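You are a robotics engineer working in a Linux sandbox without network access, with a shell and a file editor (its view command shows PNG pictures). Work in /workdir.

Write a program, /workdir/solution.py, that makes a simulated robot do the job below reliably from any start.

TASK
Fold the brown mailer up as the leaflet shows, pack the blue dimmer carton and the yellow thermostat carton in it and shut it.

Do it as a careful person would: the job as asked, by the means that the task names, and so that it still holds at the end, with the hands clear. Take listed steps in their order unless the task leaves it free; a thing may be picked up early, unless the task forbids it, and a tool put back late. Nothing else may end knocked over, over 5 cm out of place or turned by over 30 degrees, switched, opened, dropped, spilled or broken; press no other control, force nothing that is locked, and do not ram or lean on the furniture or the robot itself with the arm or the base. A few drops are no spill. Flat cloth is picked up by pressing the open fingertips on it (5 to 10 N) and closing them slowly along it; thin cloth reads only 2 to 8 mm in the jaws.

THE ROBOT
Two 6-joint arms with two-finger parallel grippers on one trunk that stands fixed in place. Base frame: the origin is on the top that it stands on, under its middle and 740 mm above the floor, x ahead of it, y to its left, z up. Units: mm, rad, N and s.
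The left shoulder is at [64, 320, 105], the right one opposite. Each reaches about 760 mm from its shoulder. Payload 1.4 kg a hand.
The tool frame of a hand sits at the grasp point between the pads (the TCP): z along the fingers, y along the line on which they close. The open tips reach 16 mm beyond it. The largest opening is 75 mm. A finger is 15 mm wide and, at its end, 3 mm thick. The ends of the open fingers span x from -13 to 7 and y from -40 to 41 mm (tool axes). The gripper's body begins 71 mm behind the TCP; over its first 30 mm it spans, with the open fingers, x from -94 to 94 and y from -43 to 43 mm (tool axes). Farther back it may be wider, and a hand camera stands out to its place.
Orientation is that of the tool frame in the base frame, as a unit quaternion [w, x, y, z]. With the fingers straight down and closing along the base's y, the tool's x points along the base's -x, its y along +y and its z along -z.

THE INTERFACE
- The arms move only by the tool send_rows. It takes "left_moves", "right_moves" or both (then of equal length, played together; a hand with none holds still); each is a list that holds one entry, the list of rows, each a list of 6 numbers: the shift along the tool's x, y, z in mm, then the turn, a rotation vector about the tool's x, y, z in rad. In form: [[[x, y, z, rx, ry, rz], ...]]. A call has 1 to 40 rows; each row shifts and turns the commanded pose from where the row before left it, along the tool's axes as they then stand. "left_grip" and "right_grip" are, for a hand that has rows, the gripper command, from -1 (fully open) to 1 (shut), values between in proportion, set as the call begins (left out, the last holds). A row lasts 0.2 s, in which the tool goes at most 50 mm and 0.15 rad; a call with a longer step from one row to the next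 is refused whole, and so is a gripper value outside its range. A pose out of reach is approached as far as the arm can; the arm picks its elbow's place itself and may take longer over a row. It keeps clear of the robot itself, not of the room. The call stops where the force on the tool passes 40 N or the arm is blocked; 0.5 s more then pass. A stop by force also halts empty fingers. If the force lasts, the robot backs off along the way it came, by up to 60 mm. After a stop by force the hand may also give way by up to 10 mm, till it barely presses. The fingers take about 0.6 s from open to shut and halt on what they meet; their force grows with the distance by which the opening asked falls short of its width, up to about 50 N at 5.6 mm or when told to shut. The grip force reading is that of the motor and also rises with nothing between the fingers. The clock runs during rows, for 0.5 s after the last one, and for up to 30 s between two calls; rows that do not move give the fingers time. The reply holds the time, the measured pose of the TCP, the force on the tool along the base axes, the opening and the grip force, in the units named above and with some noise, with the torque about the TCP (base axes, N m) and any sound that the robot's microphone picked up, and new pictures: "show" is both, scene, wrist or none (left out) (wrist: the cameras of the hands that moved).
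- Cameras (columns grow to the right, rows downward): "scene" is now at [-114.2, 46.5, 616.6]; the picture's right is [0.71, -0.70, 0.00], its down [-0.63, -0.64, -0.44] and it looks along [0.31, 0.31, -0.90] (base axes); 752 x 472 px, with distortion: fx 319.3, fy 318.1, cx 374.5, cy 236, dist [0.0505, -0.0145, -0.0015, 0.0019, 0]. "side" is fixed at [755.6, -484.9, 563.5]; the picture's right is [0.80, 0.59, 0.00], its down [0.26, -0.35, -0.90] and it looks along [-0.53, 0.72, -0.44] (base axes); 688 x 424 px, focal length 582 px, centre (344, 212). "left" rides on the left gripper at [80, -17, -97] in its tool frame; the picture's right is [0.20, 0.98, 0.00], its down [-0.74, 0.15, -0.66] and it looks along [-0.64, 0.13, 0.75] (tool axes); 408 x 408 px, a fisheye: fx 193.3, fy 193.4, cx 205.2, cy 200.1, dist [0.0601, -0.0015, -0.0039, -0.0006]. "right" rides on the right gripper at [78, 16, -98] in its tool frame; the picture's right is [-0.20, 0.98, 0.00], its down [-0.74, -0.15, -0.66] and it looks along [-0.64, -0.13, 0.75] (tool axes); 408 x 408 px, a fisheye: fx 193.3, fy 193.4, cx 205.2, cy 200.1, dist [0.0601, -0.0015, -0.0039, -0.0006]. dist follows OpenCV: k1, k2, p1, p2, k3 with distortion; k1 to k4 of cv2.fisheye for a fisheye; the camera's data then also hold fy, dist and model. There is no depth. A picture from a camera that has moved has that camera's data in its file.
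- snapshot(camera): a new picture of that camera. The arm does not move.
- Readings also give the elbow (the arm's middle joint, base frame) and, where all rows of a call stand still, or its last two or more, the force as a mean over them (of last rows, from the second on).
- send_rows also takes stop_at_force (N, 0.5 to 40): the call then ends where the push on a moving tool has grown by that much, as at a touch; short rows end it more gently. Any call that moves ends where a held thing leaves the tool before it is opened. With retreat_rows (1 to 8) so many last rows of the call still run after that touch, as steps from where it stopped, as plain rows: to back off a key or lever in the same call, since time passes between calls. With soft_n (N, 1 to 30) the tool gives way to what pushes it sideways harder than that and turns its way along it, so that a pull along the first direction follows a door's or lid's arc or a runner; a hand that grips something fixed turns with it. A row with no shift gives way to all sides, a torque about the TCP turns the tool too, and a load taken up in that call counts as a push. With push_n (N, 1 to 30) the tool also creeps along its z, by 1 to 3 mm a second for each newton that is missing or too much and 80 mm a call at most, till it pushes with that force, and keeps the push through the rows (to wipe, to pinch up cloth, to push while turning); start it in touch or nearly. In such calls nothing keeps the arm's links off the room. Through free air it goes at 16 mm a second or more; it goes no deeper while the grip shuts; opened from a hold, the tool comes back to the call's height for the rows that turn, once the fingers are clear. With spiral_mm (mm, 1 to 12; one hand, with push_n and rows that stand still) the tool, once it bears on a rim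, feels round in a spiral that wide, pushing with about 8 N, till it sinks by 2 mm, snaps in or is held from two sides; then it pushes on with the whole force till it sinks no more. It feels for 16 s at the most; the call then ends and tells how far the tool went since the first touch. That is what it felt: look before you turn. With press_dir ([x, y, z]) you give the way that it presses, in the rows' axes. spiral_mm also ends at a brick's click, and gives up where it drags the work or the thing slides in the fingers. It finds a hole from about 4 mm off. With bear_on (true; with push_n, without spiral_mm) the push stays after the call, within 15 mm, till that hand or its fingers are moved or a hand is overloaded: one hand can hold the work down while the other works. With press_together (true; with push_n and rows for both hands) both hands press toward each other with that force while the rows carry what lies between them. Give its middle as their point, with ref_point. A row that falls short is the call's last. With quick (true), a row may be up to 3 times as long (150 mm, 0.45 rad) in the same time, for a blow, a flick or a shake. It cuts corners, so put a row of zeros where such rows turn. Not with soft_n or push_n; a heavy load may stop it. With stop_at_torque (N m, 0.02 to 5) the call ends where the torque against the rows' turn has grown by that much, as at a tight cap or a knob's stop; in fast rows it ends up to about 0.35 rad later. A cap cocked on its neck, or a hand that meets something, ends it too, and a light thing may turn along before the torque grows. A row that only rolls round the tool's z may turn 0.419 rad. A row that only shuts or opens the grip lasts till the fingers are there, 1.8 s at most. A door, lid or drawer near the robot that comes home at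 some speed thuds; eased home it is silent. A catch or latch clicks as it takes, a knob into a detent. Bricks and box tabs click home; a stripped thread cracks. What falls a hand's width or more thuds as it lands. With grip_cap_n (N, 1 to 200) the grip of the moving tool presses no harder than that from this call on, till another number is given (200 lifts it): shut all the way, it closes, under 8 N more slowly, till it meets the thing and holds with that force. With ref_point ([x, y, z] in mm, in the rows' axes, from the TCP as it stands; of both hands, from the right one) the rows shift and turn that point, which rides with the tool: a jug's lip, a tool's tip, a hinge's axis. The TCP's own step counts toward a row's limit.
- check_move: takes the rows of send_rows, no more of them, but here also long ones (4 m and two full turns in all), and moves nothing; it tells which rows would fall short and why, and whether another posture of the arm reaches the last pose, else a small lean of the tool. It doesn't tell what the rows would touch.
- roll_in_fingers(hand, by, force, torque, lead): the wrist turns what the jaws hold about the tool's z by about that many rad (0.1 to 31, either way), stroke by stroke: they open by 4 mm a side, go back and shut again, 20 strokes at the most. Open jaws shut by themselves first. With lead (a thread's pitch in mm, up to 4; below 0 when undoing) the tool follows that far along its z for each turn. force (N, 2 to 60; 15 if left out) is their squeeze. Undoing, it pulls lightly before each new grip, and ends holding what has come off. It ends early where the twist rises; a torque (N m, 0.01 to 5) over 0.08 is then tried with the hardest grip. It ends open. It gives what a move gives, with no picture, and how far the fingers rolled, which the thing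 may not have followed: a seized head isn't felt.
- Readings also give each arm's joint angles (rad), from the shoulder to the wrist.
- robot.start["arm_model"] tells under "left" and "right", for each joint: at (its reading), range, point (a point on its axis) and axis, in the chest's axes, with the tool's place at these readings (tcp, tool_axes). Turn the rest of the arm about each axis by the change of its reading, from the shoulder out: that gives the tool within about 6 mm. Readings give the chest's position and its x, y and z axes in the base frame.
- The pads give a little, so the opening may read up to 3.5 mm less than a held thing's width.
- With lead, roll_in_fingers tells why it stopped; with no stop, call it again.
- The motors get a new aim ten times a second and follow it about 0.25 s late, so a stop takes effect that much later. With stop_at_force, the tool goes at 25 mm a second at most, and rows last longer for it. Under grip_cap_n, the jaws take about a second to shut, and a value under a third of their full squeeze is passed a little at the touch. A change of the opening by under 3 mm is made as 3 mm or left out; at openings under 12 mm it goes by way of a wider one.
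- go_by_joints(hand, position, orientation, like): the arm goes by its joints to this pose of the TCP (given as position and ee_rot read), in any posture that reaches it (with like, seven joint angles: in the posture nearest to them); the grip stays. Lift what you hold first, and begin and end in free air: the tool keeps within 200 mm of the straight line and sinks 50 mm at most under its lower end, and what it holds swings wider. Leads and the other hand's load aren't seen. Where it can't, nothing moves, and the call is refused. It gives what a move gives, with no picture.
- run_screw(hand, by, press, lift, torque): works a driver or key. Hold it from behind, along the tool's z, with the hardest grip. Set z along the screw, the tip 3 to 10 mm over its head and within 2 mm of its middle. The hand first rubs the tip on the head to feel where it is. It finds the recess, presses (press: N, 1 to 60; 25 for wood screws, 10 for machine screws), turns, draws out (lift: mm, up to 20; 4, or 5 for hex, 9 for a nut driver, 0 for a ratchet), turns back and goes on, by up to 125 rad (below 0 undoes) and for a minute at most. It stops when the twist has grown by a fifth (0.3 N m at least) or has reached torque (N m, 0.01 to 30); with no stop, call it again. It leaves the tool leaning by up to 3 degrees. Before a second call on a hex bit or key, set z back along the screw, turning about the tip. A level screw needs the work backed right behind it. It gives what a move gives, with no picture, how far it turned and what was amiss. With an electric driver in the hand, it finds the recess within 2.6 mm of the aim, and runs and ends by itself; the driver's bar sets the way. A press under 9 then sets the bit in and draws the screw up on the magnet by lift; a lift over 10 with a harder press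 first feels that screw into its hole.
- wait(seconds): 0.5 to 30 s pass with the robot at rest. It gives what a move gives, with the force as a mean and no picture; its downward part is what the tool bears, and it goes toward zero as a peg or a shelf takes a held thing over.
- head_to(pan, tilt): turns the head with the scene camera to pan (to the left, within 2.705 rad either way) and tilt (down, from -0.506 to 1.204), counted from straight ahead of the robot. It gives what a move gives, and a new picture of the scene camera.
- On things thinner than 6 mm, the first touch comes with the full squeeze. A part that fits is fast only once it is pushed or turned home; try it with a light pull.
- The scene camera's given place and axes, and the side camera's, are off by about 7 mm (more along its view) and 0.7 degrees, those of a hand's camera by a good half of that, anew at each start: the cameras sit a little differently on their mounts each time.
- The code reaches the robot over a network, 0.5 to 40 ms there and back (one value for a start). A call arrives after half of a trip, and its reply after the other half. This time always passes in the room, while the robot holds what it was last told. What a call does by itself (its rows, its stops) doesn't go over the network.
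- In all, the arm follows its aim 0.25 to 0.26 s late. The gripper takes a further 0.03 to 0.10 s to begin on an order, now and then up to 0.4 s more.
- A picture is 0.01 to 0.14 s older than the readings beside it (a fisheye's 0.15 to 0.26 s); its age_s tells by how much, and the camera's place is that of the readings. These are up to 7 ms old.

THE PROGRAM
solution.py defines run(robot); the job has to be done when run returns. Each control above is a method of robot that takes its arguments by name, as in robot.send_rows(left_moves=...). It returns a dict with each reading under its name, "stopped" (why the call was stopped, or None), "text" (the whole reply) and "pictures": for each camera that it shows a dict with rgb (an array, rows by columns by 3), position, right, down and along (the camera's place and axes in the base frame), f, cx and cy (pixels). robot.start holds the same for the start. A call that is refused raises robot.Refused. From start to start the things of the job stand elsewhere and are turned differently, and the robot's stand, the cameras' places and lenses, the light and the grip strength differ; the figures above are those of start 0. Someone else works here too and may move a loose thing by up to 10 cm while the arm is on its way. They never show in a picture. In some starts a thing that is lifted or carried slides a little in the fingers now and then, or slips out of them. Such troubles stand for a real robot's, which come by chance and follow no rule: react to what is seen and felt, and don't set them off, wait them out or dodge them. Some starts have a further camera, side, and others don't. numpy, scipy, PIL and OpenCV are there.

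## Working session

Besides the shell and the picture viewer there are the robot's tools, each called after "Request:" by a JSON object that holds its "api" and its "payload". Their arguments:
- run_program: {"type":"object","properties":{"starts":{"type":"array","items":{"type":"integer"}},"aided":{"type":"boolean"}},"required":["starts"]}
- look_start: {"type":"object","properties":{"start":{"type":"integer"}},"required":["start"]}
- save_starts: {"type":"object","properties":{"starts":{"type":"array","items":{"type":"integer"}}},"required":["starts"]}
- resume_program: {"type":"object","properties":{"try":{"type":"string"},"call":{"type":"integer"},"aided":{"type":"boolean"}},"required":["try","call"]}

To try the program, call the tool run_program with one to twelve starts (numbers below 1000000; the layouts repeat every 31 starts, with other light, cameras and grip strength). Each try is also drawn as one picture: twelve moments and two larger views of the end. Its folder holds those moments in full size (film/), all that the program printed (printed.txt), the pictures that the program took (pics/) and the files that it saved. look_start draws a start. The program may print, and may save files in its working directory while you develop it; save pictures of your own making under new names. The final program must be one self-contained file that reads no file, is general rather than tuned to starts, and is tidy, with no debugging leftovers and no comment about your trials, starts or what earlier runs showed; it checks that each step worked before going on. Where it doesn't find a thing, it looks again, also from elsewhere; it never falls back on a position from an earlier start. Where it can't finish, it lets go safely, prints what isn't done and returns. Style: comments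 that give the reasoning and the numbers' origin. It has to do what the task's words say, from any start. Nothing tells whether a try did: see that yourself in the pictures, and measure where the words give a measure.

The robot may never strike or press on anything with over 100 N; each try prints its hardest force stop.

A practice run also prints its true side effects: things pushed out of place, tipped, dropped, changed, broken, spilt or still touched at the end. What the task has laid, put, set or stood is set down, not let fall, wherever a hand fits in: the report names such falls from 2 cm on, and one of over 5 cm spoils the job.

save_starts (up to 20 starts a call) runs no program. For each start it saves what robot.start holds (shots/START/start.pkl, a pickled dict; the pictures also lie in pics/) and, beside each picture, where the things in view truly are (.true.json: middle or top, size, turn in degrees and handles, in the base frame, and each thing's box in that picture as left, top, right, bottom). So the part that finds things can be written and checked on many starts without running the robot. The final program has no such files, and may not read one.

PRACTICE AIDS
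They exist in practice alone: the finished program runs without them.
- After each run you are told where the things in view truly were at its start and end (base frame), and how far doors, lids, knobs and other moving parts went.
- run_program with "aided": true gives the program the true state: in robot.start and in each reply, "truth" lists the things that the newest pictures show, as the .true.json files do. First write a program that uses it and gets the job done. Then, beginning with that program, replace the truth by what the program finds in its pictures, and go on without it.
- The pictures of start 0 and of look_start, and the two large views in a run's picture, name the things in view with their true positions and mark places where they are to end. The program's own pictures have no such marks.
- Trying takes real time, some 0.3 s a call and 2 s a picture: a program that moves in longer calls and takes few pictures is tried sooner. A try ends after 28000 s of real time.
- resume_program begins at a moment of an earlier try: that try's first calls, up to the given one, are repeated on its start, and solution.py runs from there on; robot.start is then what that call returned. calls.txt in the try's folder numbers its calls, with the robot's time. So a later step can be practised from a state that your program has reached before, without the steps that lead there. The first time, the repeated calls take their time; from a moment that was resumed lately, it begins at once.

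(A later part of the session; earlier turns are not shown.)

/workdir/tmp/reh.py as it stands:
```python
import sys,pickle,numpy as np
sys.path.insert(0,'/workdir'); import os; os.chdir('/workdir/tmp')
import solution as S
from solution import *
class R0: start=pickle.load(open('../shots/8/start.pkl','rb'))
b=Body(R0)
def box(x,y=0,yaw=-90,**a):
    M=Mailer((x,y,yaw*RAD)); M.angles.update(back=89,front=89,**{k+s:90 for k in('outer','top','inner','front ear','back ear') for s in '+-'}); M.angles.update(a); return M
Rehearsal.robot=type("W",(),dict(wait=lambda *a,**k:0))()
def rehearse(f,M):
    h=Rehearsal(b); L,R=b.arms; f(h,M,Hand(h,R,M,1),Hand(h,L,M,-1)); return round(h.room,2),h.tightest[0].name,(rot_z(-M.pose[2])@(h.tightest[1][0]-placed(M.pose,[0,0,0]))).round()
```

```bash
cd /workdir; cat src/i_lid.py dev/harness.py dev/common.py tmp/dry.py o.sh
```

```text
# ------------------------------------------------------------------ the lid

def on_lid(panel, x, y, z=MID, wing=0, **angles):
    """A point of the flat blank, and the turn of its panel, once the box stands and the lid's creases are at `angles`."""
    R, t = panel_frames({'back': 89, 'wing+': wing, **angles})[panel]
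    return R @ vec(x, y, z) + t, R


def from_the_side(slant):
    """Tool axes, on the flat blank, of jaws that come in along X; by `slant` they point toward the box."""
    return rot_z(slant * RAD) @ vec([0, 0, -1], [-1, 0, 0], [0, 1, 0])


def together(hands, *waypoints, opening=None, **options):
    """Take both hands through the same waypoints, mirrored; a list gives each hand its own."""
    if opening is not None:
        options['grip'] = {hand.arm: opening for hand in hands}
    hands[0].body.move({hand.arm: [hand.pose(*(w[k] if isinstance(w, list) else w)) for w in waypoints]
                        for k, hand in enumerate(hands)}, **options)


def on_wing(wing, x=104):
    point, R = on_lid('wing+', x, 178 + (x - 104) * .33, wing=wing)
    return point, R @ from_the_side(18)


def take_wings(*hands):
    for hand in hands:
        hand.reach(*on_wing(0, 165), 55)
        hand.go(on_wing(0), step=15)
        hand.grip(*on_wing(0), 'wing')


def crease_tuck(hand):
    """Twist the tuck over from the side. It is left half open: only its spring against the front wall keeps the lid shut."""
    def gripped(angle, x=54):
        point, R = on_lid('tuck', x, 263, tuck=angle)
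        return point, R @ from_the_side(2)

    hand.reach(*gripped(0, 102), 60)
    hand.go(gripped(0), step=15)
    hand.grip(*gripped(0), 'tuck')
    hand.go(*((*gripped(a), -3 * UP) for a in np.linspace(0, 108, 5)), step=10, rest=SET)
    hand.body.note('twisted')
    hand.go(*(gripped(a) for a in (85, 65)), step=10)
    hand.go(gripped(65), opening=36, rest=2)
    hand.go(gripped(65, 100))
    hand.mailer.angles['tuck'] = 65


def fold_wings(hands):
    """Fold each wing flat on to the lid, from where it springs back to square. The other hand holds the box."""
    def astride(x, ahead, push=0):
        point, R = on_lid('lid', x, 178, MID + ahead)
        return point, R @ from_the_side(12), vec(-push, 0, -1)

    body = hands[0].body
    for hand in hands:
        hand.go(*((*on_wing(a), -1.5 * UP) for a in (30, 60, 85, 110, 85, 58)), step=12)
        hand.go(on_wing(56), opening=30, rest=2)
        hand.go(on_wing(56, 160), (vec(150, 10, 135), on_wing(25)[1]), astride(140, 5)[:2], step=18, rest=0)
        body.note('released')
        for x, ahead, opening, push in ((110, 5, 50, 0), (85, 5, 50, 3), (65, 5, 50, 4), (50, 8, 36, 4), (45, 6, 20, 2), (45, 1.5, 0, 0)):
            hand.go(astride(x, ahead, push), opening=opening, step=8, rest=2)
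        body.note('pinched')
    body.wait(5)
    together(hands, astride(45, 8), opening=36, rest=2)
    together(hands, astride(70, 5), astride(125, 5), step=12)
    body.note('wings done')
    hands[0].mailer.angles.update({'wing+': 95, 'wing-': 95})


def lower_lid(hand):
    """Break the lid's crease, which takes the wings inside the walls. The fingers' straight edge lies across the lid's
    corner and slides on it, so that the push is too steep to shift the box."""
    across = (62, 140, -40, 0)

    def on_corner(lid, above=0):
        R = tool(*across[:3])
        return on_lid('lid', 20, 236.2, 0, lid=lid)[0] + (15 + lid / 4) * R[:, 2] - 6 * R[:, 0] + above * UP, across

    hand.reach(*on_corner(0, 25))
    hand.go(*((*on_corner(lid), vec(0, -.4, -1) * force) for lid, force in ((3, 3), (15, 5), (26, 5), (36, 4), (46, 3))), step=8)
    hand.body.note('lid 46')
    hand.go((*on_corner(54), vec(0, 0, -2)), step=8, rest=SET)
    hand.body.note('lid 54')
    hand.go(on_corner(45, 10), on_corner(33, 30), step=10)


def tuck_in(hand, stop):
    """Straddle the corner of lid and tuck. The front finger bends the tuck till it clears the front wall, the rear one
    brings the lid down. The box is too light to bend the tuck against, so the other hand stands behind it."""
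    def wedge(lid, tuck, radius, push=0, above=0):
        front, rear = on_lid('tuck', 5, 236.2 + radius, 0, lid=lid, tuck=tuck)[0], on_lid('lid', 5, 201, 0, lid=lid)[0]
        R = rot([np.arctan2(*(rear - front)[:0:-1]), 0, 0]) @ tool(45, 180, 0)
        return ((front + rear) / 2 - 6 * R[:, 0] - above * R[:, 2], R, vec(0, push, 0)), np.linalg.norm(front - rear)

    behind, leaning = vec(15, 64, 46), rot([-20 * RAD, 0, 0]) @ tool(50, 180, 0)
    stop.reach(behind + vec(20, 25, 25), leaning)
    stop.go((behind, leaning), step=10)
    lid, tuck = hand.mailer.angles['lid'], hand.mailer.angles['tuck']
    (point, R, _), width = wedge(lid, tuck, 44, above=30)
    hand.reach(point, R, width)
    hand.go(wedge(lid, tuck, 44)[0], wedge(lid + 5, tuck + 3, 44, .5)[0], step=8)
    hand.body.note('seated')
    for lid, tuck, radius, push in ((42, 82, 43, 1.5), (47, 100, 41, 2.5), (52, 117, 39, 3), (61, 117, 37, 3), (70, 113, 34, 2.5)):
        waypoint, width = wedge(lid, tuck, radius, push)
        together((hand, stop), [waypoint, (behind, leaning, vec(0, -push, 0))], grip={hand.arm: width}, step=6, rest=2)
        hand.body.note(f'wedge {lid} {tuck} {hand.miss(*waypoint[:2])}')
    hand.body.wait(4)
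    together((hand, stop), [wedge(70, 113, 34, above=4)[0], (behind + vec(0, 5, 0), leaning)], grip={hand.arm: 54}, step=8)
    together((hand, stop), [wedge(70, 113, 34, above=60)[0], (behind + vec(60, 25, 60), leaning)], step=12)


def press_shut(hand):
    """Press the lid home and hold it till its crease has set."""
    upright = (10, 160, -60, 0)

    def on_top(lid, force=0, above=0):
        return on_lid('lid', 5, 215, -2, lid=lid)[0] + above * UP, upright, -force * UP

    lid = hand.mailer.angles['lid']
    hand.reach(*on_top(lid, above=25)[:2])
    hand.go(on_top(lid), on_top(82, 6), on_top(90, 12), step=6, rest=SET)
    hand.body.note('pressed')
    hand.go(on_top(90), on_top(90, above=10), step=3, rest=0)
    hand.go(on_top(90, above=55))

# ================================================================== DEV HARNESS
import pickle, time, traceback
np.set_printoptions(precision=1, suppress=True, linewidth=220)
_OUT = open('out.txt', 'w')
def P(*a): print(*a, file=_OUT, flush=True)
class Spy:
    def __init__(s, robot):
        s._r = robot; s.start = robot.start; s.Refused = robot.Refused; s.T = {}; s.log = []; s.n = 0; s.t = 0; s.body = None; s.tag = ''
        s.note('start', {}, robot.start)
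    def note(s, name, k, r):
        s.t = r.get('t', s.t)
        if r.get('truth'):
            s.T = {t['name'].replace('brown mailer ', ''): t for t in r['truth']}
            if 'brown mailer' in s.T: s.M = s.T['brown mailer']
        cm = {a.name: (a.command, a.offset.copy(), a.mount) for a in s.body.arms} if s.body else None
        s.log.append(dict(n=s.n, name=name, tag=s.tag, args={a: b for a, b in k.items() if 'moves' not in a}, reply=dict(r), cmd=cm))
        if r.get('stopped') or 'out of reach' in r.get('text', ''):
            P(f'  !! call {s.n} {s.tag}:', (r.get('stopped') or [l for l in r['text'].split('\n') if 'reach' in l][0])[:260])
        for l in r.get('text', '').split('\n'):
            if any(w in l for w in ('sound', 'click', 'heard', 'thud')): P(f'  ~~ call {s.n} {s.tag}:', l[:160])
    def __getattr__(s, name):
        def f(**k):
            r = getattr(s._r, name)(**k); s.n += 1; s.note(name, k, r); return r
        return f
    def pose(s): return vec(*s.M['centre'][:2], s.M['yaw'] * RAD)
    def ang(s, n): return s.T[n]['now'] if n in s.T else float('nan')
    def hinges(s):
        sh = lambda n: ''.join(w[0] for w in n.split())
        return ' '.join(f"{sh(n)}={v['now']:.0f}" for n, v in sorted(s.T.items()) if abs(v.get('now', 0)) > 1.5)
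    def rep(s, tag, *arms):
        t = f'{s.n} {tag}:'
        if hasattr(s, 'M'):
            m = s.pose(); Rm = rot_z(m[2]); c = vec(m[0], m[1], 0)
            for a in arms:
                p = a.pose()[0]
                t += f" {a.name[0]} {Rm.T @ (p - c)} e{Rm.T @ (p - a.aim()[0])} F{Rm.T @ a.force} w{a.opening:.0f}"
            t += f" | M{s.M['centre'][:2]} {s.M['yaw']} t{s.M['tilt']} " + s.hinges()
        P(t)
def main(f):
    def run(robot):
        spy = Spy(robot); t0 = time.process_time()
        try: f(spy)
        except Exception as e: P('EXC', ' < '.join(f'{f.name}:{f.lineno}' for f in traceback.extract_tb(e.__traceback__)[:0:-1]), repr(e)[:200])
        P(f'calls {spy.n} t {spy.t} cpu {time.process_time() - t0:.0f}')
        pickle.dump(spy.log, open('log.pkl', 'wb'))
    return run
def parks(b): return {a:(vec(230,-a.side*400,110),tool(10,-a.side*30,180)) for a in b.arms}
def park(b,*arms):
    for a in arms or b.arms: b.travel(a,parks(b)[a],75)
def survey_poses(arm,pose,count):
    mid=placed(pose,[0,30,0]); out=[]
    for dx,dy,z,tilt,turn,cam in [(50,0,100,10,0,0),(20,70,70,30,-50,40),(80,-50,80,25,70,70),(60,60,100,15,60,-10),(0,-40,60,35,-20,20),(90,10,60,20,-80,80)][:count]:
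        p=vec(np.clip(mid[0],200,260)+dx,arm.side*np.clip(arm.side*mid[1]+dy,-260,80),z)
        az=np.arctan2(*(p-arm.shoulder)[1::-1])/RAD
        for extra in range(0,60,10):
            T=tool(tilt+extra/2,az+arm.side*turn*(1-extra/60),180+arm.side*cam*(1-extra/60))
            if arm.solve((p,T))[1]>.1: out.append((p,T)); break
    return out
def prepare(r,goal):
    b=r.body=Body(r); L,R=b.arms
    park(b)
    S=Survey(b); S.poses.append(r.pose())
    def scene(): return View(b.take(r.head_to(pan=0.,tilt=1.15))['pictures']['scene'])
    def rp(): P(L.offset/([RAD]*6+[1]*3),R.offset/([RAD]*6+[1]*3),S.head_shift,(S.poses[-1]-r.pose())*[1,1,1/RAD])
    P('scene',S.add(scene()))
    for a in b.arms:
        P(a.name,S.survey(a,survey_poses(a,S.poses[-1],3))); park(b,a); rp()
    for k in range(7):
        m=r.pose(); turn=wrap(goal[2]-m[2]); d=np.linalg.norm(placed(goal,PIVOT)-placed(m,PIVOT))
        if abs(turn)<4*RAD and d<15: break
        for u in (1,.7,.5,.35,.25):
            sub=between(m,goal,u); pl=plan_stroke(b,m,sub,lambda p:p[0]<380)
            if pl: break
        stroke(b,pl); scene(); P('stroke',u,sub*[1,1,1/RAD],r.pose()*[1,1,1/RAD],[(rot_z(-m[2])@(p[0][0]-placed(m,[0,0,0]))).round() for p in pl.values()],L.offset[8].round(1),R.offset[8].round(1))
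    park(b)
    v=scene(); S.poses.append(r.pose()); P('scene',S.add(v))
    for a in b.arms:
        P(a.name,S.survey(a,survey_poses(a,S.poses[-1],3))); park(b,a); rp()
    return b,S
def dump(r,b,S=None):
    st=dict(n=r.n,M=r.M,arms=[(a.offset,a.mount,a.command) for a in b.arms],head=S.head_shift if S else getattr(b,'head_shift',None),m=S.poses[-1] if S else b.m)
    pickle.dump(st,open(f'state{r.n}.pkl','wb')); P('STATE',r.n)
def restore(r):
    st=pickle.loads(STATE); s=dict(r.start); s['pictures']={h:dict(rgb=np.zeros((9,9,3),np.uint8),dist=[0]*5,f=1,cx=0,cy=0,right=[1,0,0],down=[0,1,0],along=[0,0,1],position=[0,0,0]) for h in('left','right')}
    r.start=s; b=r.body=Body(r); r.n=st['n']; r.M=st['M']; b.head_shift=st['head']; b.m=st['m']
    for a,(o,m,c) in zip(b.arms,st['arms']): a.offset,a.mount,a.command=o,m,c
    return b

def at(m,point,tilt,toward,camera):
    return placed(m,point), rot_z(m[2])@tool(tilt,toward,camera)
def lower(pose,width):
    """pose whose lower fingertip (middle of its end) is at pose's point"""
    p,R=pose; y=R[:,1]*np.sign(R[2,1]); return p+y*(width/2+1.5)-R[:,0]*1,R
def shots(b,*cams):
    for c in cams: b.robot.snapshot(camera=c)
def pit(pose,a): return pose[0],pose[1]@rot([0,-a*RAD,0])
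def _note(b,tag,*cams):
    r=b.robot; shots(b,'scene',*(cams or getattr(b,'cams',()))); r.rep(tag,*[a for a in b.arms if a.name[0] in getattr(b,'who','lr')])
Body.note=_note
if 'Rehearsal' in globals(): Rehearsal.note=lambda *a:None
def goto(b,goal,tol=8):
    r=b.robot
    for k in range(7):
        m=r.pose(); turn=wrap(goal[2]-m[2]); d=np.linalg.norm(placed(goal,PIVOT)-placed(m,PIVOT))
        if abs(turn)<3*RAD and d<tol: break
        for u in (1.15,.7,.5,.35,.25):
            sub=between(m,goal,u); pl=plan_stroke(b,m,sub,lambda p:p[0]<360)
            if pl: break
        stroke(b,pl); park(b); shots(b,'scene'); P('stroke',u,sub*[1,1,1/RAD],r.pose()*[1,1,1/RAD])
        if not hasattr(r._r,'snapshot') or type(r._r).__name__=='Fake': break
    b.m=r.pose()

def truth_angles(r):
    out={}
    for n,v in r.T.items():
        if 'now' not in v: continue
        w=n.split(); sd={'right':'+','left':'-'}.get(w[0],''); k=' '.join(w[1:] if sd else w)
        k={'front wall':'front','back wall':'back','tuck flap':'tuck','outer wall':'outer','wall top':'top','inner wall':'inner','lid wing':'wing'}.get(k,k)
        out[k+sd]=v['now']
    return out
def see(b):
    r=b.robot; shots(b,'scene'); b.M.pose=r.pose(); b.M.angles.update(truth_angles(r)); b.m=r.pose()
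def resume(r):
    b=restore(r); b.M=Mailer(b.m); b.things=[b.M]; b.cams=['side']; see(b); return b
def _mark(b):
    r=b.robot
    if type(r._r).__name__!='Fake': see(b)
    dump(r,b)
Body.mark=_mark
Rehearsal.mark=lambda *a:None
# dry run against an ideal robot: checks code, reach and row limits. dry.py START [x y yaw]
import sys,pickle,json,glob,os,numpy as np
sys.path.insert(0,'/workdir'); os.chdir('/workdir/tmp')
import solution as S
from scipy.spatial.transform import Rotation as Rot
class Fake:
    class Refused(Exception): pass
    def __init__(s,st):
        s.start=pickle.load(open(f'../shots/{st}/start.pkl','rb')); s.start['truth']=json.load(open(f'../shots/{st}/pics/000_scene.true.json'))['things']
        if len(sys.argv)>2:
            m=[t for t in s.start['truth'] if t['name']=='brown mailer'][0]; m['centre'][:2]=map(float,sys.argv[2:4]); m['yaw']=float(sys.argv[4])
        s.cur=dict(s.start); s.cur['stopped']=None; s.cur['text']=''; s.track=[]
    def send_rows(s,**k):
        for h in('left','right'):
            if h+'_moves' in k:
                p=np.array(s.cur[h+'_position'],float);R=S.from_quat(s.cur[h+'_ee_rot']); assert len(k[h+'_moves'][0])<=40
                if h+'_grip' in k: s.cur[h+'_gripper_width']=37.5*(1-k[h+'_grip'])
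                for r in k[h+'_moves'][0]:
                    assert np.linalg.norm(r[:3])<=50 and np.linalg.norm(r[3:])<=.15,r
                    p=p+R@r[:3];R=R@S.rot(r[3:])
                q=Rot.from_matrix(R).as_quat(); s.cur[h+'_position']=list(p); s.cur[h+'_ee_rot']=[q[3],*q[:3]]
        return dict(s.cur)
    def __getattr__(s,n): return lambda **k:dict(s.cur)
F=Fake(int(sys.argv[1]))
if hasattr(S,"STATE"):
    st=pickle.loads(S.STATE)
    for h,(o,m,c) in zip(("left","right"),st["arms"]):
        q=Rot.from_matrix(c[1]).as_quat()
        for d in (F.cur,F.start): d[h+"_position"]=list(c[0]); d[h+"_ee_rot"]=[q[3],*q[:3]]
_l=S.Arm.loaded
def _ld(s,p,f):
    if s.solve(_l(s,p,f))[1]<.02: S.P("LOADED OUT",p[0],f)
    return p
S.Arm.loaded=_ld
S.Body.holds=lambda *a,**k:True
S.run(F)
#S.run(Fake(int(sys.argv[1])))
t=open('out.txt').read().split('\n'); print('\n'.join(t[-int(os.environ.get('N',8)):]))
#!/bin/bash
cd /workdir; d=$(ls -d runs/* | tail -1); echo "== $d"; cat $d/out.txt
```

```bash
cd /workdir; for f in x3 x3b x4 x5 x6 x7 x8 x9 x10 x11; do echo "## $f"; cat dev/$f.py; done; ls runs | tail -5; cat tmp/r1.py | head -50
```

```text
## x3
def ex(r):
    b,S=prepare(r,vec(230,0,-90*RAD))
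    b.take(r.wait(seconds=.5)); dump(r,b,S)
run=main(ex)
## x3b
def ex(r):
    b,S=prepare(r,vec(230,0,-90*RAD))
    tr=[vec(219,135,94*RAD),r.pose()]
    for arm in b.arms:
      for mode in (0,1):
        def f(x,raw=False):
            out=[]
            for a_,q,given,k,R,t,w in S.looks:
                if a_ is arm:
                    A,a=arm.camera_at(q,x[:6]*RAD); e=np.r_[a+x[6:9]*mode-placed(tr[k],t),rotvec(A@(rot_z(tr[k][2])@R).T)*200]; out.append(e if raw else w@e)
            return np.array(out) if raw else np.r_[np.concatenate(out),x/30]
        o=least_squares(f,np.zeros(9)); P(arm.name,mode,o.cost,o.x,f(o.x,True).std(0),f(o.x,True).mean(0))
    P(r.start['arm_model']['left']['point'][0],r.start['arm_model']['right']['point'][0],r.start['chest position'],r.start['chest axes'])
    for e in r.log[:30:6]:
        for a in b.arms:
            x=e['reply']
            if a.name+'_joint angles' in x:
                q=np.array(x[a.name+'_joint angles'])[[0,1,3,4,5,6]]-[0,0,0,0,np.pi/2,0]; q*=[-1,1,1,1,-1,-1] if a.side<0 else 1
                P(forward(q,a.shoulder)[0]-x[a.name+'_position'])
run=main(ex)
## x4
def ex(r):
    b,S=prepare(r,vec(255,0,200*RAD))
    b.take(r.wait(seconds=.5)); dump(r,b,S); P(r.pose(),S.poses[-1])
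run=main(ex)
## x5
def ex(r):
    b=restore(r); L,R=b.arms; m=b.m; W=rot_z(m[2])
    def look(t,*c): 
        shots(b,'scene',*c); r.rep(t,R)
    hold=at(m,[0,-25,5.5],50,90,0)
    def fing(p,t=12,pi=17): return lower(pit(at(m,vec(*p)+.5*UP,t,-90,0),pi),36)
    b.move({L:(hold[0]+40*UP,hold[1]),R:fing([0,303,40])},swing=True,grip={L:0,R:36})
    b.touch({R:fing([0,303,0])})
    b.move({L:hold},step=8,rest=0)
    b.move({L:L.loaded(hold,W@vec(0,6,-25)),R:R.loaded(fing([0,303,0]),-4*UP)},step=8)
    def arc(a,rho): return vec(0,59+rho*cosd(a),rho*sind(a))
    def edge(a,rho,f,down=0): return R.loaded(fing(arc(a,rho)),-W@vec(0,cosd(a),sind(a))*f-UP*down)
    b.move({R:edge(0,232.5,8,4)},step=6)
    b.move({R:[edge(3,232.5,6),edge(12,231.5,6),edge(22,229,7),edge(31,225,7),edge(39,220,7)]},step=12); look('39','right')
    b.move({R:[edge(25,226,4),edge(8,230,2),fing([0,310,15]),fing([0,312,6],50,15)]},step=18); look('down','right')
    if r.ang('lid')<2: return
    b.move({R:[fing([0,266,6],50,15)]},step=12); look('under','right')
    b.move({R:[fing(arc(10,205),52,20),fing(arc(22,202),54,28)]},step=15); look('lift','right')
    def held(a,t,rho=208): return pit(at(m,arc(a,rho),t,-90,0),30)
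    b.move({R:held(25,54,201)},grip={R:0},rest=4); look('grip','right','side'); dump(r,b)
    for a in (45,60,75,85):
        b.move({R:held(a,90-a)},step=15); look(f'swing{a}','side')
    dump(r,b)
    b.move({R:held(70,45,203)}); look('bendback','side')
    b.move({R:held(55,58,196)}); look('bendback','side')
    b.move({R:held(45,45,203)}); b.move({R:[]},grip={R:40},rest=3); b.move({R:held(40,45,260)}); look('open','side')
    dump(r,b)
run=main(ex)
## x6
import re
def rows_for(arm,poses):
    p0,R0=arm.command; rows=[]
    for pose in poses:
        p,R=pose[0]-pose[1]@TIP,pose[1]
        rows.append(np.r_[R0.T@(p-p0),rotvec(R0.T@R)].round(6).tolist()); p0,R0=p,R
    return rows
def ex(r):
    b=restore(r); L,R=b.arms; g=np.random.default_rng(1); U=g.uniform; data=[]
    for a in b.arms: a.offset=a.offset*0
    def ok(a,ps): return min(a.solve(p)[1] for p in ps)>.03
    def probe(kind,T,p0,p1,other):
        ps=[(p0+(p1-p0)*u,T) for u in np.linspace(0,1,38)]
        n=38
        for i,p in enumerate(ps):
            if R.solve(p)[1]<.03: n=i;break
        if n<15: return 0
        x=r._r.check_move(right_moves=[rows_for(R,ps[:n])])['text']
        mm=re.search(r'\(row (\d+): ([^;]*);',x)
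        data.append((kind,ps[:n],other,int(mm[1])-1 if mm else None,mm[2] if mm else '',R.opening,L.opening)); return 1
    b.move({R:(vec(330,-200,70),tool(15,0,180))},swing=True)
    for kind,c in (('own',vec(60,-300,0)),('mast',vec(0,0,0))):
        k=0
        while k<130:
            az=U(-50,70) if kind=='own' else U(-80,60); d=vec(cosd(az),sind(az),0); z=U(0,170)
            k+=probe(kind,tool(U(0,58),U(-120,120),U(70,290)),c+d*(340 if kind=='own' else 270)+z*UP,c+d*(130 if kind=='own' else 60)+z*UP,L.aim())
    for j in range(14):
        b.move({R:(vec(330,-250,70),tool(15,0,180))},swing=True,grip={R:75*(j%2)})
        while True:
            o=(vec(U(230,300),U(-20,40),U(10,80)),tool(U(0,55),U(-150,-20),U(110,260)))
            if ok(L,[o]): break
        b.move({L:o},swing=True,grip={L:75*(j//2%2)},rest=3); k=0
        while k<25:
            az=U(-150,-30); d=vec(cosd(az),sind(az),0); p=o[0]+vec(U(-50,50),U(-20,40),U(-20,60))
            k+=probe('other',tool(U(0,55),U(10,170),U(100,250)),p+d*190,p-d*20,L.pose())
    pickle.dump(data,open('probe.pkl','wb'))
run=main(ex)
## x7
def ex(r):
    b=restore(r); L,R=b.arms; m=b.m; W=rot_z(m[2])
    hold=at(m,[0,-25,5.5],50,90,0)
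    def arc(a,rho): return vec(0,59+rho*cosd(a),rho*sind(a))
    b.move({L:(hold[0]+40*UP,hold[1])},swing=True,grip={L:0}); b.move({L:hold},step=8,rest=0); b.move({L:L.loaded(hold,W@vec(0,6,-25))},step=8)
    for w,t,pi,f in [(36,t,pi,f) for pi in (0,15) for t in (3,12,25) for f in (4,8)]+[(0,t,0,f) for t in(3,12) for f in (4,8)]:
        def fing(p): return lower(pit(at(m,vec(*p)+.5*UP,t,-90,0),pi),w)
        def edge(a,f,down=0): return R.loaded(fing(arc(a,232.5-a/8)),-W@vec(0,cosd(a),sind(a))*f-UP*down)
        b.move({R:fing([0,303,30])},swing=True,grip={R:w}); z=R.offset[8]
        b.touch({R:fing([0,303,0])}); z=R.offset[8]-z
        b.move({R:[R.loaded(fing([0,303,0]),-4*UP),edge(0,f+2,4)]},step=6); s=f'w{w} t{t} p{pi} f{f} dz{z:.1f} F{W.T@R.force} x{(W.T@R.pose()[0])[0]-(W.T@fing([0,0,0])[0])[0]:.0f}:'
        for a in (4,10,18):
            b.move({R:edge(a,f)},step=12); shots(b,'right'); s+=f" z{r.T['tuck flap']['centre'][2]:.0f} F{(W.T@R.force).round()}"
        P(s)
        b.move({R:[edge(2,2),fing([0,305,15])]},step=15)
    r.rep('end',R)
run=main(ex)
## x8
def ex(r):
    b=resume(r); L,R=b.arms; b.cams=['side']; real=type(r._r).__name__!='Fake'; b.who='lr'
    if not real: b.M.angles={}
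    b.M.angles.update(back=89,front=89,lid=34,tuck=62,**{k+s:90 for k in('outer','top','inner','front ear','back ear','wing') for s in '+-'})
    H=[Hand(b,R,b.M,1),Hand(b,L,b.M,-1)]
    tuck_in(*H); b.note('free'); b.mark()
    if not real: b.M.angles.update(lid=68,tuck=104)
    if b.M.angles['lid']>60: press_shut(H[0])
    r.wait(seconds=10); b.note('end'); b.mark()
run=main(ex)
## x9
def ex(r):
    b=restore(r); L,R=b.arms; w=Work(b,b.m,1); away=vec(0,1,0); hinge=vec(0,236.2,0); length=55.3
    steep=(25,90,0,0); on=vec(0,170,4)
    b.move({L:w.at(on+45*UP,steep)},swing=True,grip={L:0}); w.hold(on,steep,vec(0,5,-22))
    for wd,t,pi in [(30,5,0),(30,20,0),(30,12,10),(0,5,0),(0,20,0),(0,12,10)]:
      s=f'w{wd} t{t} p{pi}:'
      for f in (2,4,6):
        att=(t,-90,0,pi)
        def edge(a,push,lift,inward=0):
            ray,n=away*cosd(a)+UP*sind(a),UP*cosd(a)-away*sind(a); return hinge+ray*(length+2-inward)+UP,att,n*lift-ray*push
        bef=hinge+away*(length+14)+UP
        w.go((bef+20*UP,att),opening=wd,rest=0); b.touch({R:w.aim(bef,att)})
        w.go((bef,att,-5*UP),edge(0,3,-6,8),edge(0,f,-6),step=8)
        s+=f' | f{f}'
        for a,T in ((4,3),(11,5)):
            w.go(edge(a,f,T),step=14); shots(b,'right'); F=w.axes.T@R.force; an=r.ang('tuck flap')
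            s+=f" a{an:.1f} N{F[1]*cosd(an)+F[2]*sind(an):.1f} T{F[1]*sind(an)-F[2]*cosd(an):.1f}"
        w.go(edge(3,1,0),(bef+15*UP,att),step=15,rest=0)
      P(s)
    b.note('end')
run=main(ex)
## x10
def ex(r):
    b=resume(r); L,R=b.arms; b.cams=[]; b.who=''; real=type(r._r).__name__!='Fake'
    if not real: b.M.angles={}
    b.M.angles.update(back=89,front=89,lid=0,tuck=0,**{k+s:90 for k in('outer','top','inner','front ear','back ear') for s in '+-'})
    A,B=Hand(b,R,b.M,1),Hand(b,L,b.M,-1)
    take_wings(B)
    def gripped(angle, x=54):
        point, R = on_lid('tuck', x, 263, tuck=angle)
        return point, R @ from_the_side(2)
    A.reach(*gripped(0, 102), 60); A.go(gripped(0), step=15)
    a0=0
    for hold in (0,5,15,40):
        A.grip(*gripped(a0), 'tuck')
        A.go(*((*gripped(a), -3 * UP) for a in np.linspace(a0, 108, 5)), step=10)
        if hold: r.wait(seconds=hold/2); r.wait(seconds=hold/2)
        b.note(f'held {hold}')
        A.go(gripped(90),step=10); A.go(gripped(75),opening=60,rest=3); b.note('free')
        a0=r.ang('tuck flap') if real else 60
        if not a0>0: a0=65
        A.go(gripped(a0))
    A.go(gripped(a0,100)); take_wings(A); a0=0
    for hold in (0,10,40):
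        A.grip(*on_wing(a0),'wing')
        A.go(*((*on_wing(a), -1.5 * UP) for a in np.linspace(a0,110,5)), step=12)
        if hold: r.wait(seconds=hold/2); r.wait(seconds=hold/2)
        b.note(f'held {hold}')
        A.go(on_wing(85),step=10); A.go(on_wing(70),opening=50,rest=3); b.note('free')
        a0=r.ang('right lid wing') if real else 60
        if not a0>0: a0=65
        A.go(on_wing(a0))
run=main(ex)
## x11
def ex(r):
    b=resume(r); L,R=b.arms; b.cams=[]; b.who='r'
    A=Hand(b,R,b.M,1); across=(62,140,-40,0); p=vec(24,-35,68)
    for hold in (0,0,4,8):
        if hold or r.n>578: A.go((p+10*UP,across),(p,across,-6*UP),step=6)
        if hold: r.wait(seconds=hold)
        b.note(f'held {hold}')
        A.go((p,across),(p+50*UP,across),step=5); r.wait(seconds=2); b.note('free')
run=main(ex)
074_start8
075_start8
076_start8
077_start8
078_start8
from data import *
import json,time
from multiprocessing import Pool
def one(s):
    st=pickle.load(open(f'../shots/{s}/start.pkl','rb')); T={t['name']:t for t in json.load(open(f'../shots/{s}/pics/000_scene.true.json'))['things']}
    v=View(st['pictures']['scene']); balls=np.vstack([Arm(n,st).balls() for n in('left','right')]); t0=time.time()
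    M=find_blank([v],balls); m=T['brown mailer']; e=M.pose-vec(*m['centre'][:2],m['yaw']*RAD); line=f'{s} blank {e[:2]} {wrap(e[2])/RAD:.1f}'
    room=Room([v],balls,M); C=[Carton('blue','dimmer',(50,75,22),27),Carton('yellow','thermostat',(42,62,18),-35)]
    for c in C:
        ok=c.find(v,np.pad(room.outline,((0,0),(0,1))),lambda p:8*room.on_board(p),lambda plan:plan.behind(balls)); t=T[c.name]
        line+=f" {c.colour} {(c.pose[:2]-t['centre'][:2]).round()} {wrap(2*(c.pose[2]-t['yaw']*RAD))/2/RAD:.0f} w{c.size[0]:.0f} f{c.foot} {c.misfit:.2f}" if ok else f" {c.colour} NO {getattr(c,'misfit',0):.2f}"
    res=5.5; xs=np.arange(750,-450,-res); ys=np.arange(880,-700,-res); G=np.stack(list(np.meshgrid(xs,ys,indexing='ij'))+[np.zeros((len(xs),len(ys)))],-1)
    px=lambda p:(int((880-p[1])/res),int((750-p[0])/res)); uv=v.project(G).astype(np.float32); im=cv2.remap(np.uint8(np.clip(v.smooth[...,::-1],0,255)),uv[...,0],uv[...,1],1)
    cv2.polylines(im,[np.int32([px(p) for p in room.outline])],True,(255,255,0))
    for p in room.points: cv2.circle(im,px(p),1 if p[2]>20 else 0,(0,0,255) if p[2]>20 else (255,0,255),-1)
    cv2.putText(im,str(s),(5,20),0,.7,(0,255,255),2)
    return line+f' {time.time()-t0:.1f}s n{len(room.points)}',im
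if __name__=='__main__':
    with Pool(2) as p: R=p.map(one,range(31))
    for l,_ in R: print(l)
    ims=[i for _,i in R]; ims+=[ims[0]*0]*4; cv2.imwrite('s.png',np.vstack([np.hstack(ims[i:i+7]) for i in range(0,35,7)]))
```

```bash
cd /workdir; cat tmp/feas.py; ls tmp | head -80; nproc; free -g
```

```text
from reh import *
import time
from multiprocessing import Pool
Rehearsal.clicks=0
def walls(h,M,A,B): raise_back_wall(h,M,1); h.balls={}; raise_front_wall(h,M,1)
def side(s):
    def f(h,M,A,B):
        w,o=(A,B) if s>0 else (B,A); holder=Hand(h,o.arm,M,s)
        holder.reach(ON_FLOOR+vec(-10,0,85),LEANING); holder.bear(ON_FLOOR,LEANING,-25*UP)
        fold_ears(w); crease_side(w)
    return f
def roll(s):
    def f(h,M,A,B):
        w,o=(A,B) if s>0 else (B,A); draw_walls(Hand(h,o.arm,M,s)); roll_side(w)
    return f
def wings(h,M,A,B): take_wings(B); crease_tuck(A); take_wings(A); fold_wings([A,B])
def shut(h,M,A,B):
    lower_lid(A); h.balls={}; M.angles.update(lid=34,tuck=62); tuck_in(A,B); h.balls={}; M.angles['lid']=65; press_shut(A)
F=dict(walls=walls,sideP=side(1),rollP=roll(1),wings=wings,shut=shut)
def ev(a):
    n,x,y,yaw=a; h=Rehearsal(b,0.02); L,R=b.arms; M=box(x,y,yaw)
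    try: F[n](h,M,Hand(h,R,M,1),Hand(h,L,M,-1))
    except Trouble: return 0
    return h.room
if __name__=='__main__':
  with Pool(2) as p:
    for n in sys.argv[1:]:
        yaws=np.arange(150,241,10) if n=='walls' else np.arange(-140,-39,10); print(n); t0=time.time()
        for x in (350,320,290,260,230,200):
            line=f'{x}:'
            for y in range(150,-151,-50):
                r=np.array(p.map(ev,[(n,x,y,w) for w in yaws])); ok=yaws[r>.02]
                line+=f' {y:4d}[{ok[0]:4d}..{ok[-1]:4d} {r.max():.2f}]' if len(ok) else ' '*22
            print(line)
D.pkl
a.png
b.png
cal.pkl
cal1.py
cal2.py
cal3.py
col.py
data.py
dry.py
feas.py
fing.py
fing2.py
fitc.py
g.py
g2.py
g3.py
g4.py
g5.py
gap.py
geo.py
hand.py
i_lid_fork.py
kfit.py
lg.py
log.pkl
m0.png
m1.png
out.txt
r1.py
reach.py
reh.py
rep.py
s.png
s1.png
src_ctx4
state103.pkl
state105.pkl
state106.pkl
state110.pkl
state112.pkl
state115.pkl
state118.pkl
state120.pkl
state124.pkl
state127.pkl
state130.pkl
state132.pkl
state140.pkl
state148.pkl
state149.pkl
state157.pkl
state169.pkl
state188.pkl
state200.pkl
state202.pkl
state207.pkl
state222.pkl
state233.pkl
state235.pkl
state236.pkl
state256.pkl
state261.pkl
state284.pkl
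state360.pkl
state405.pkl
state408.pkl
state409.pkl
state413.pkl
state454.pkl
state470.pkl
state501.pkl
state503.pkl
state504.pkl
state512.pkl
state516.pkl
state519.pkl
state526.pkl
state535.pkl
state537.pkl
2
               total        used        free      shared  buff/cache   available
Mem:               3           0           3           0           0           3
Swap:              0           0           0
```

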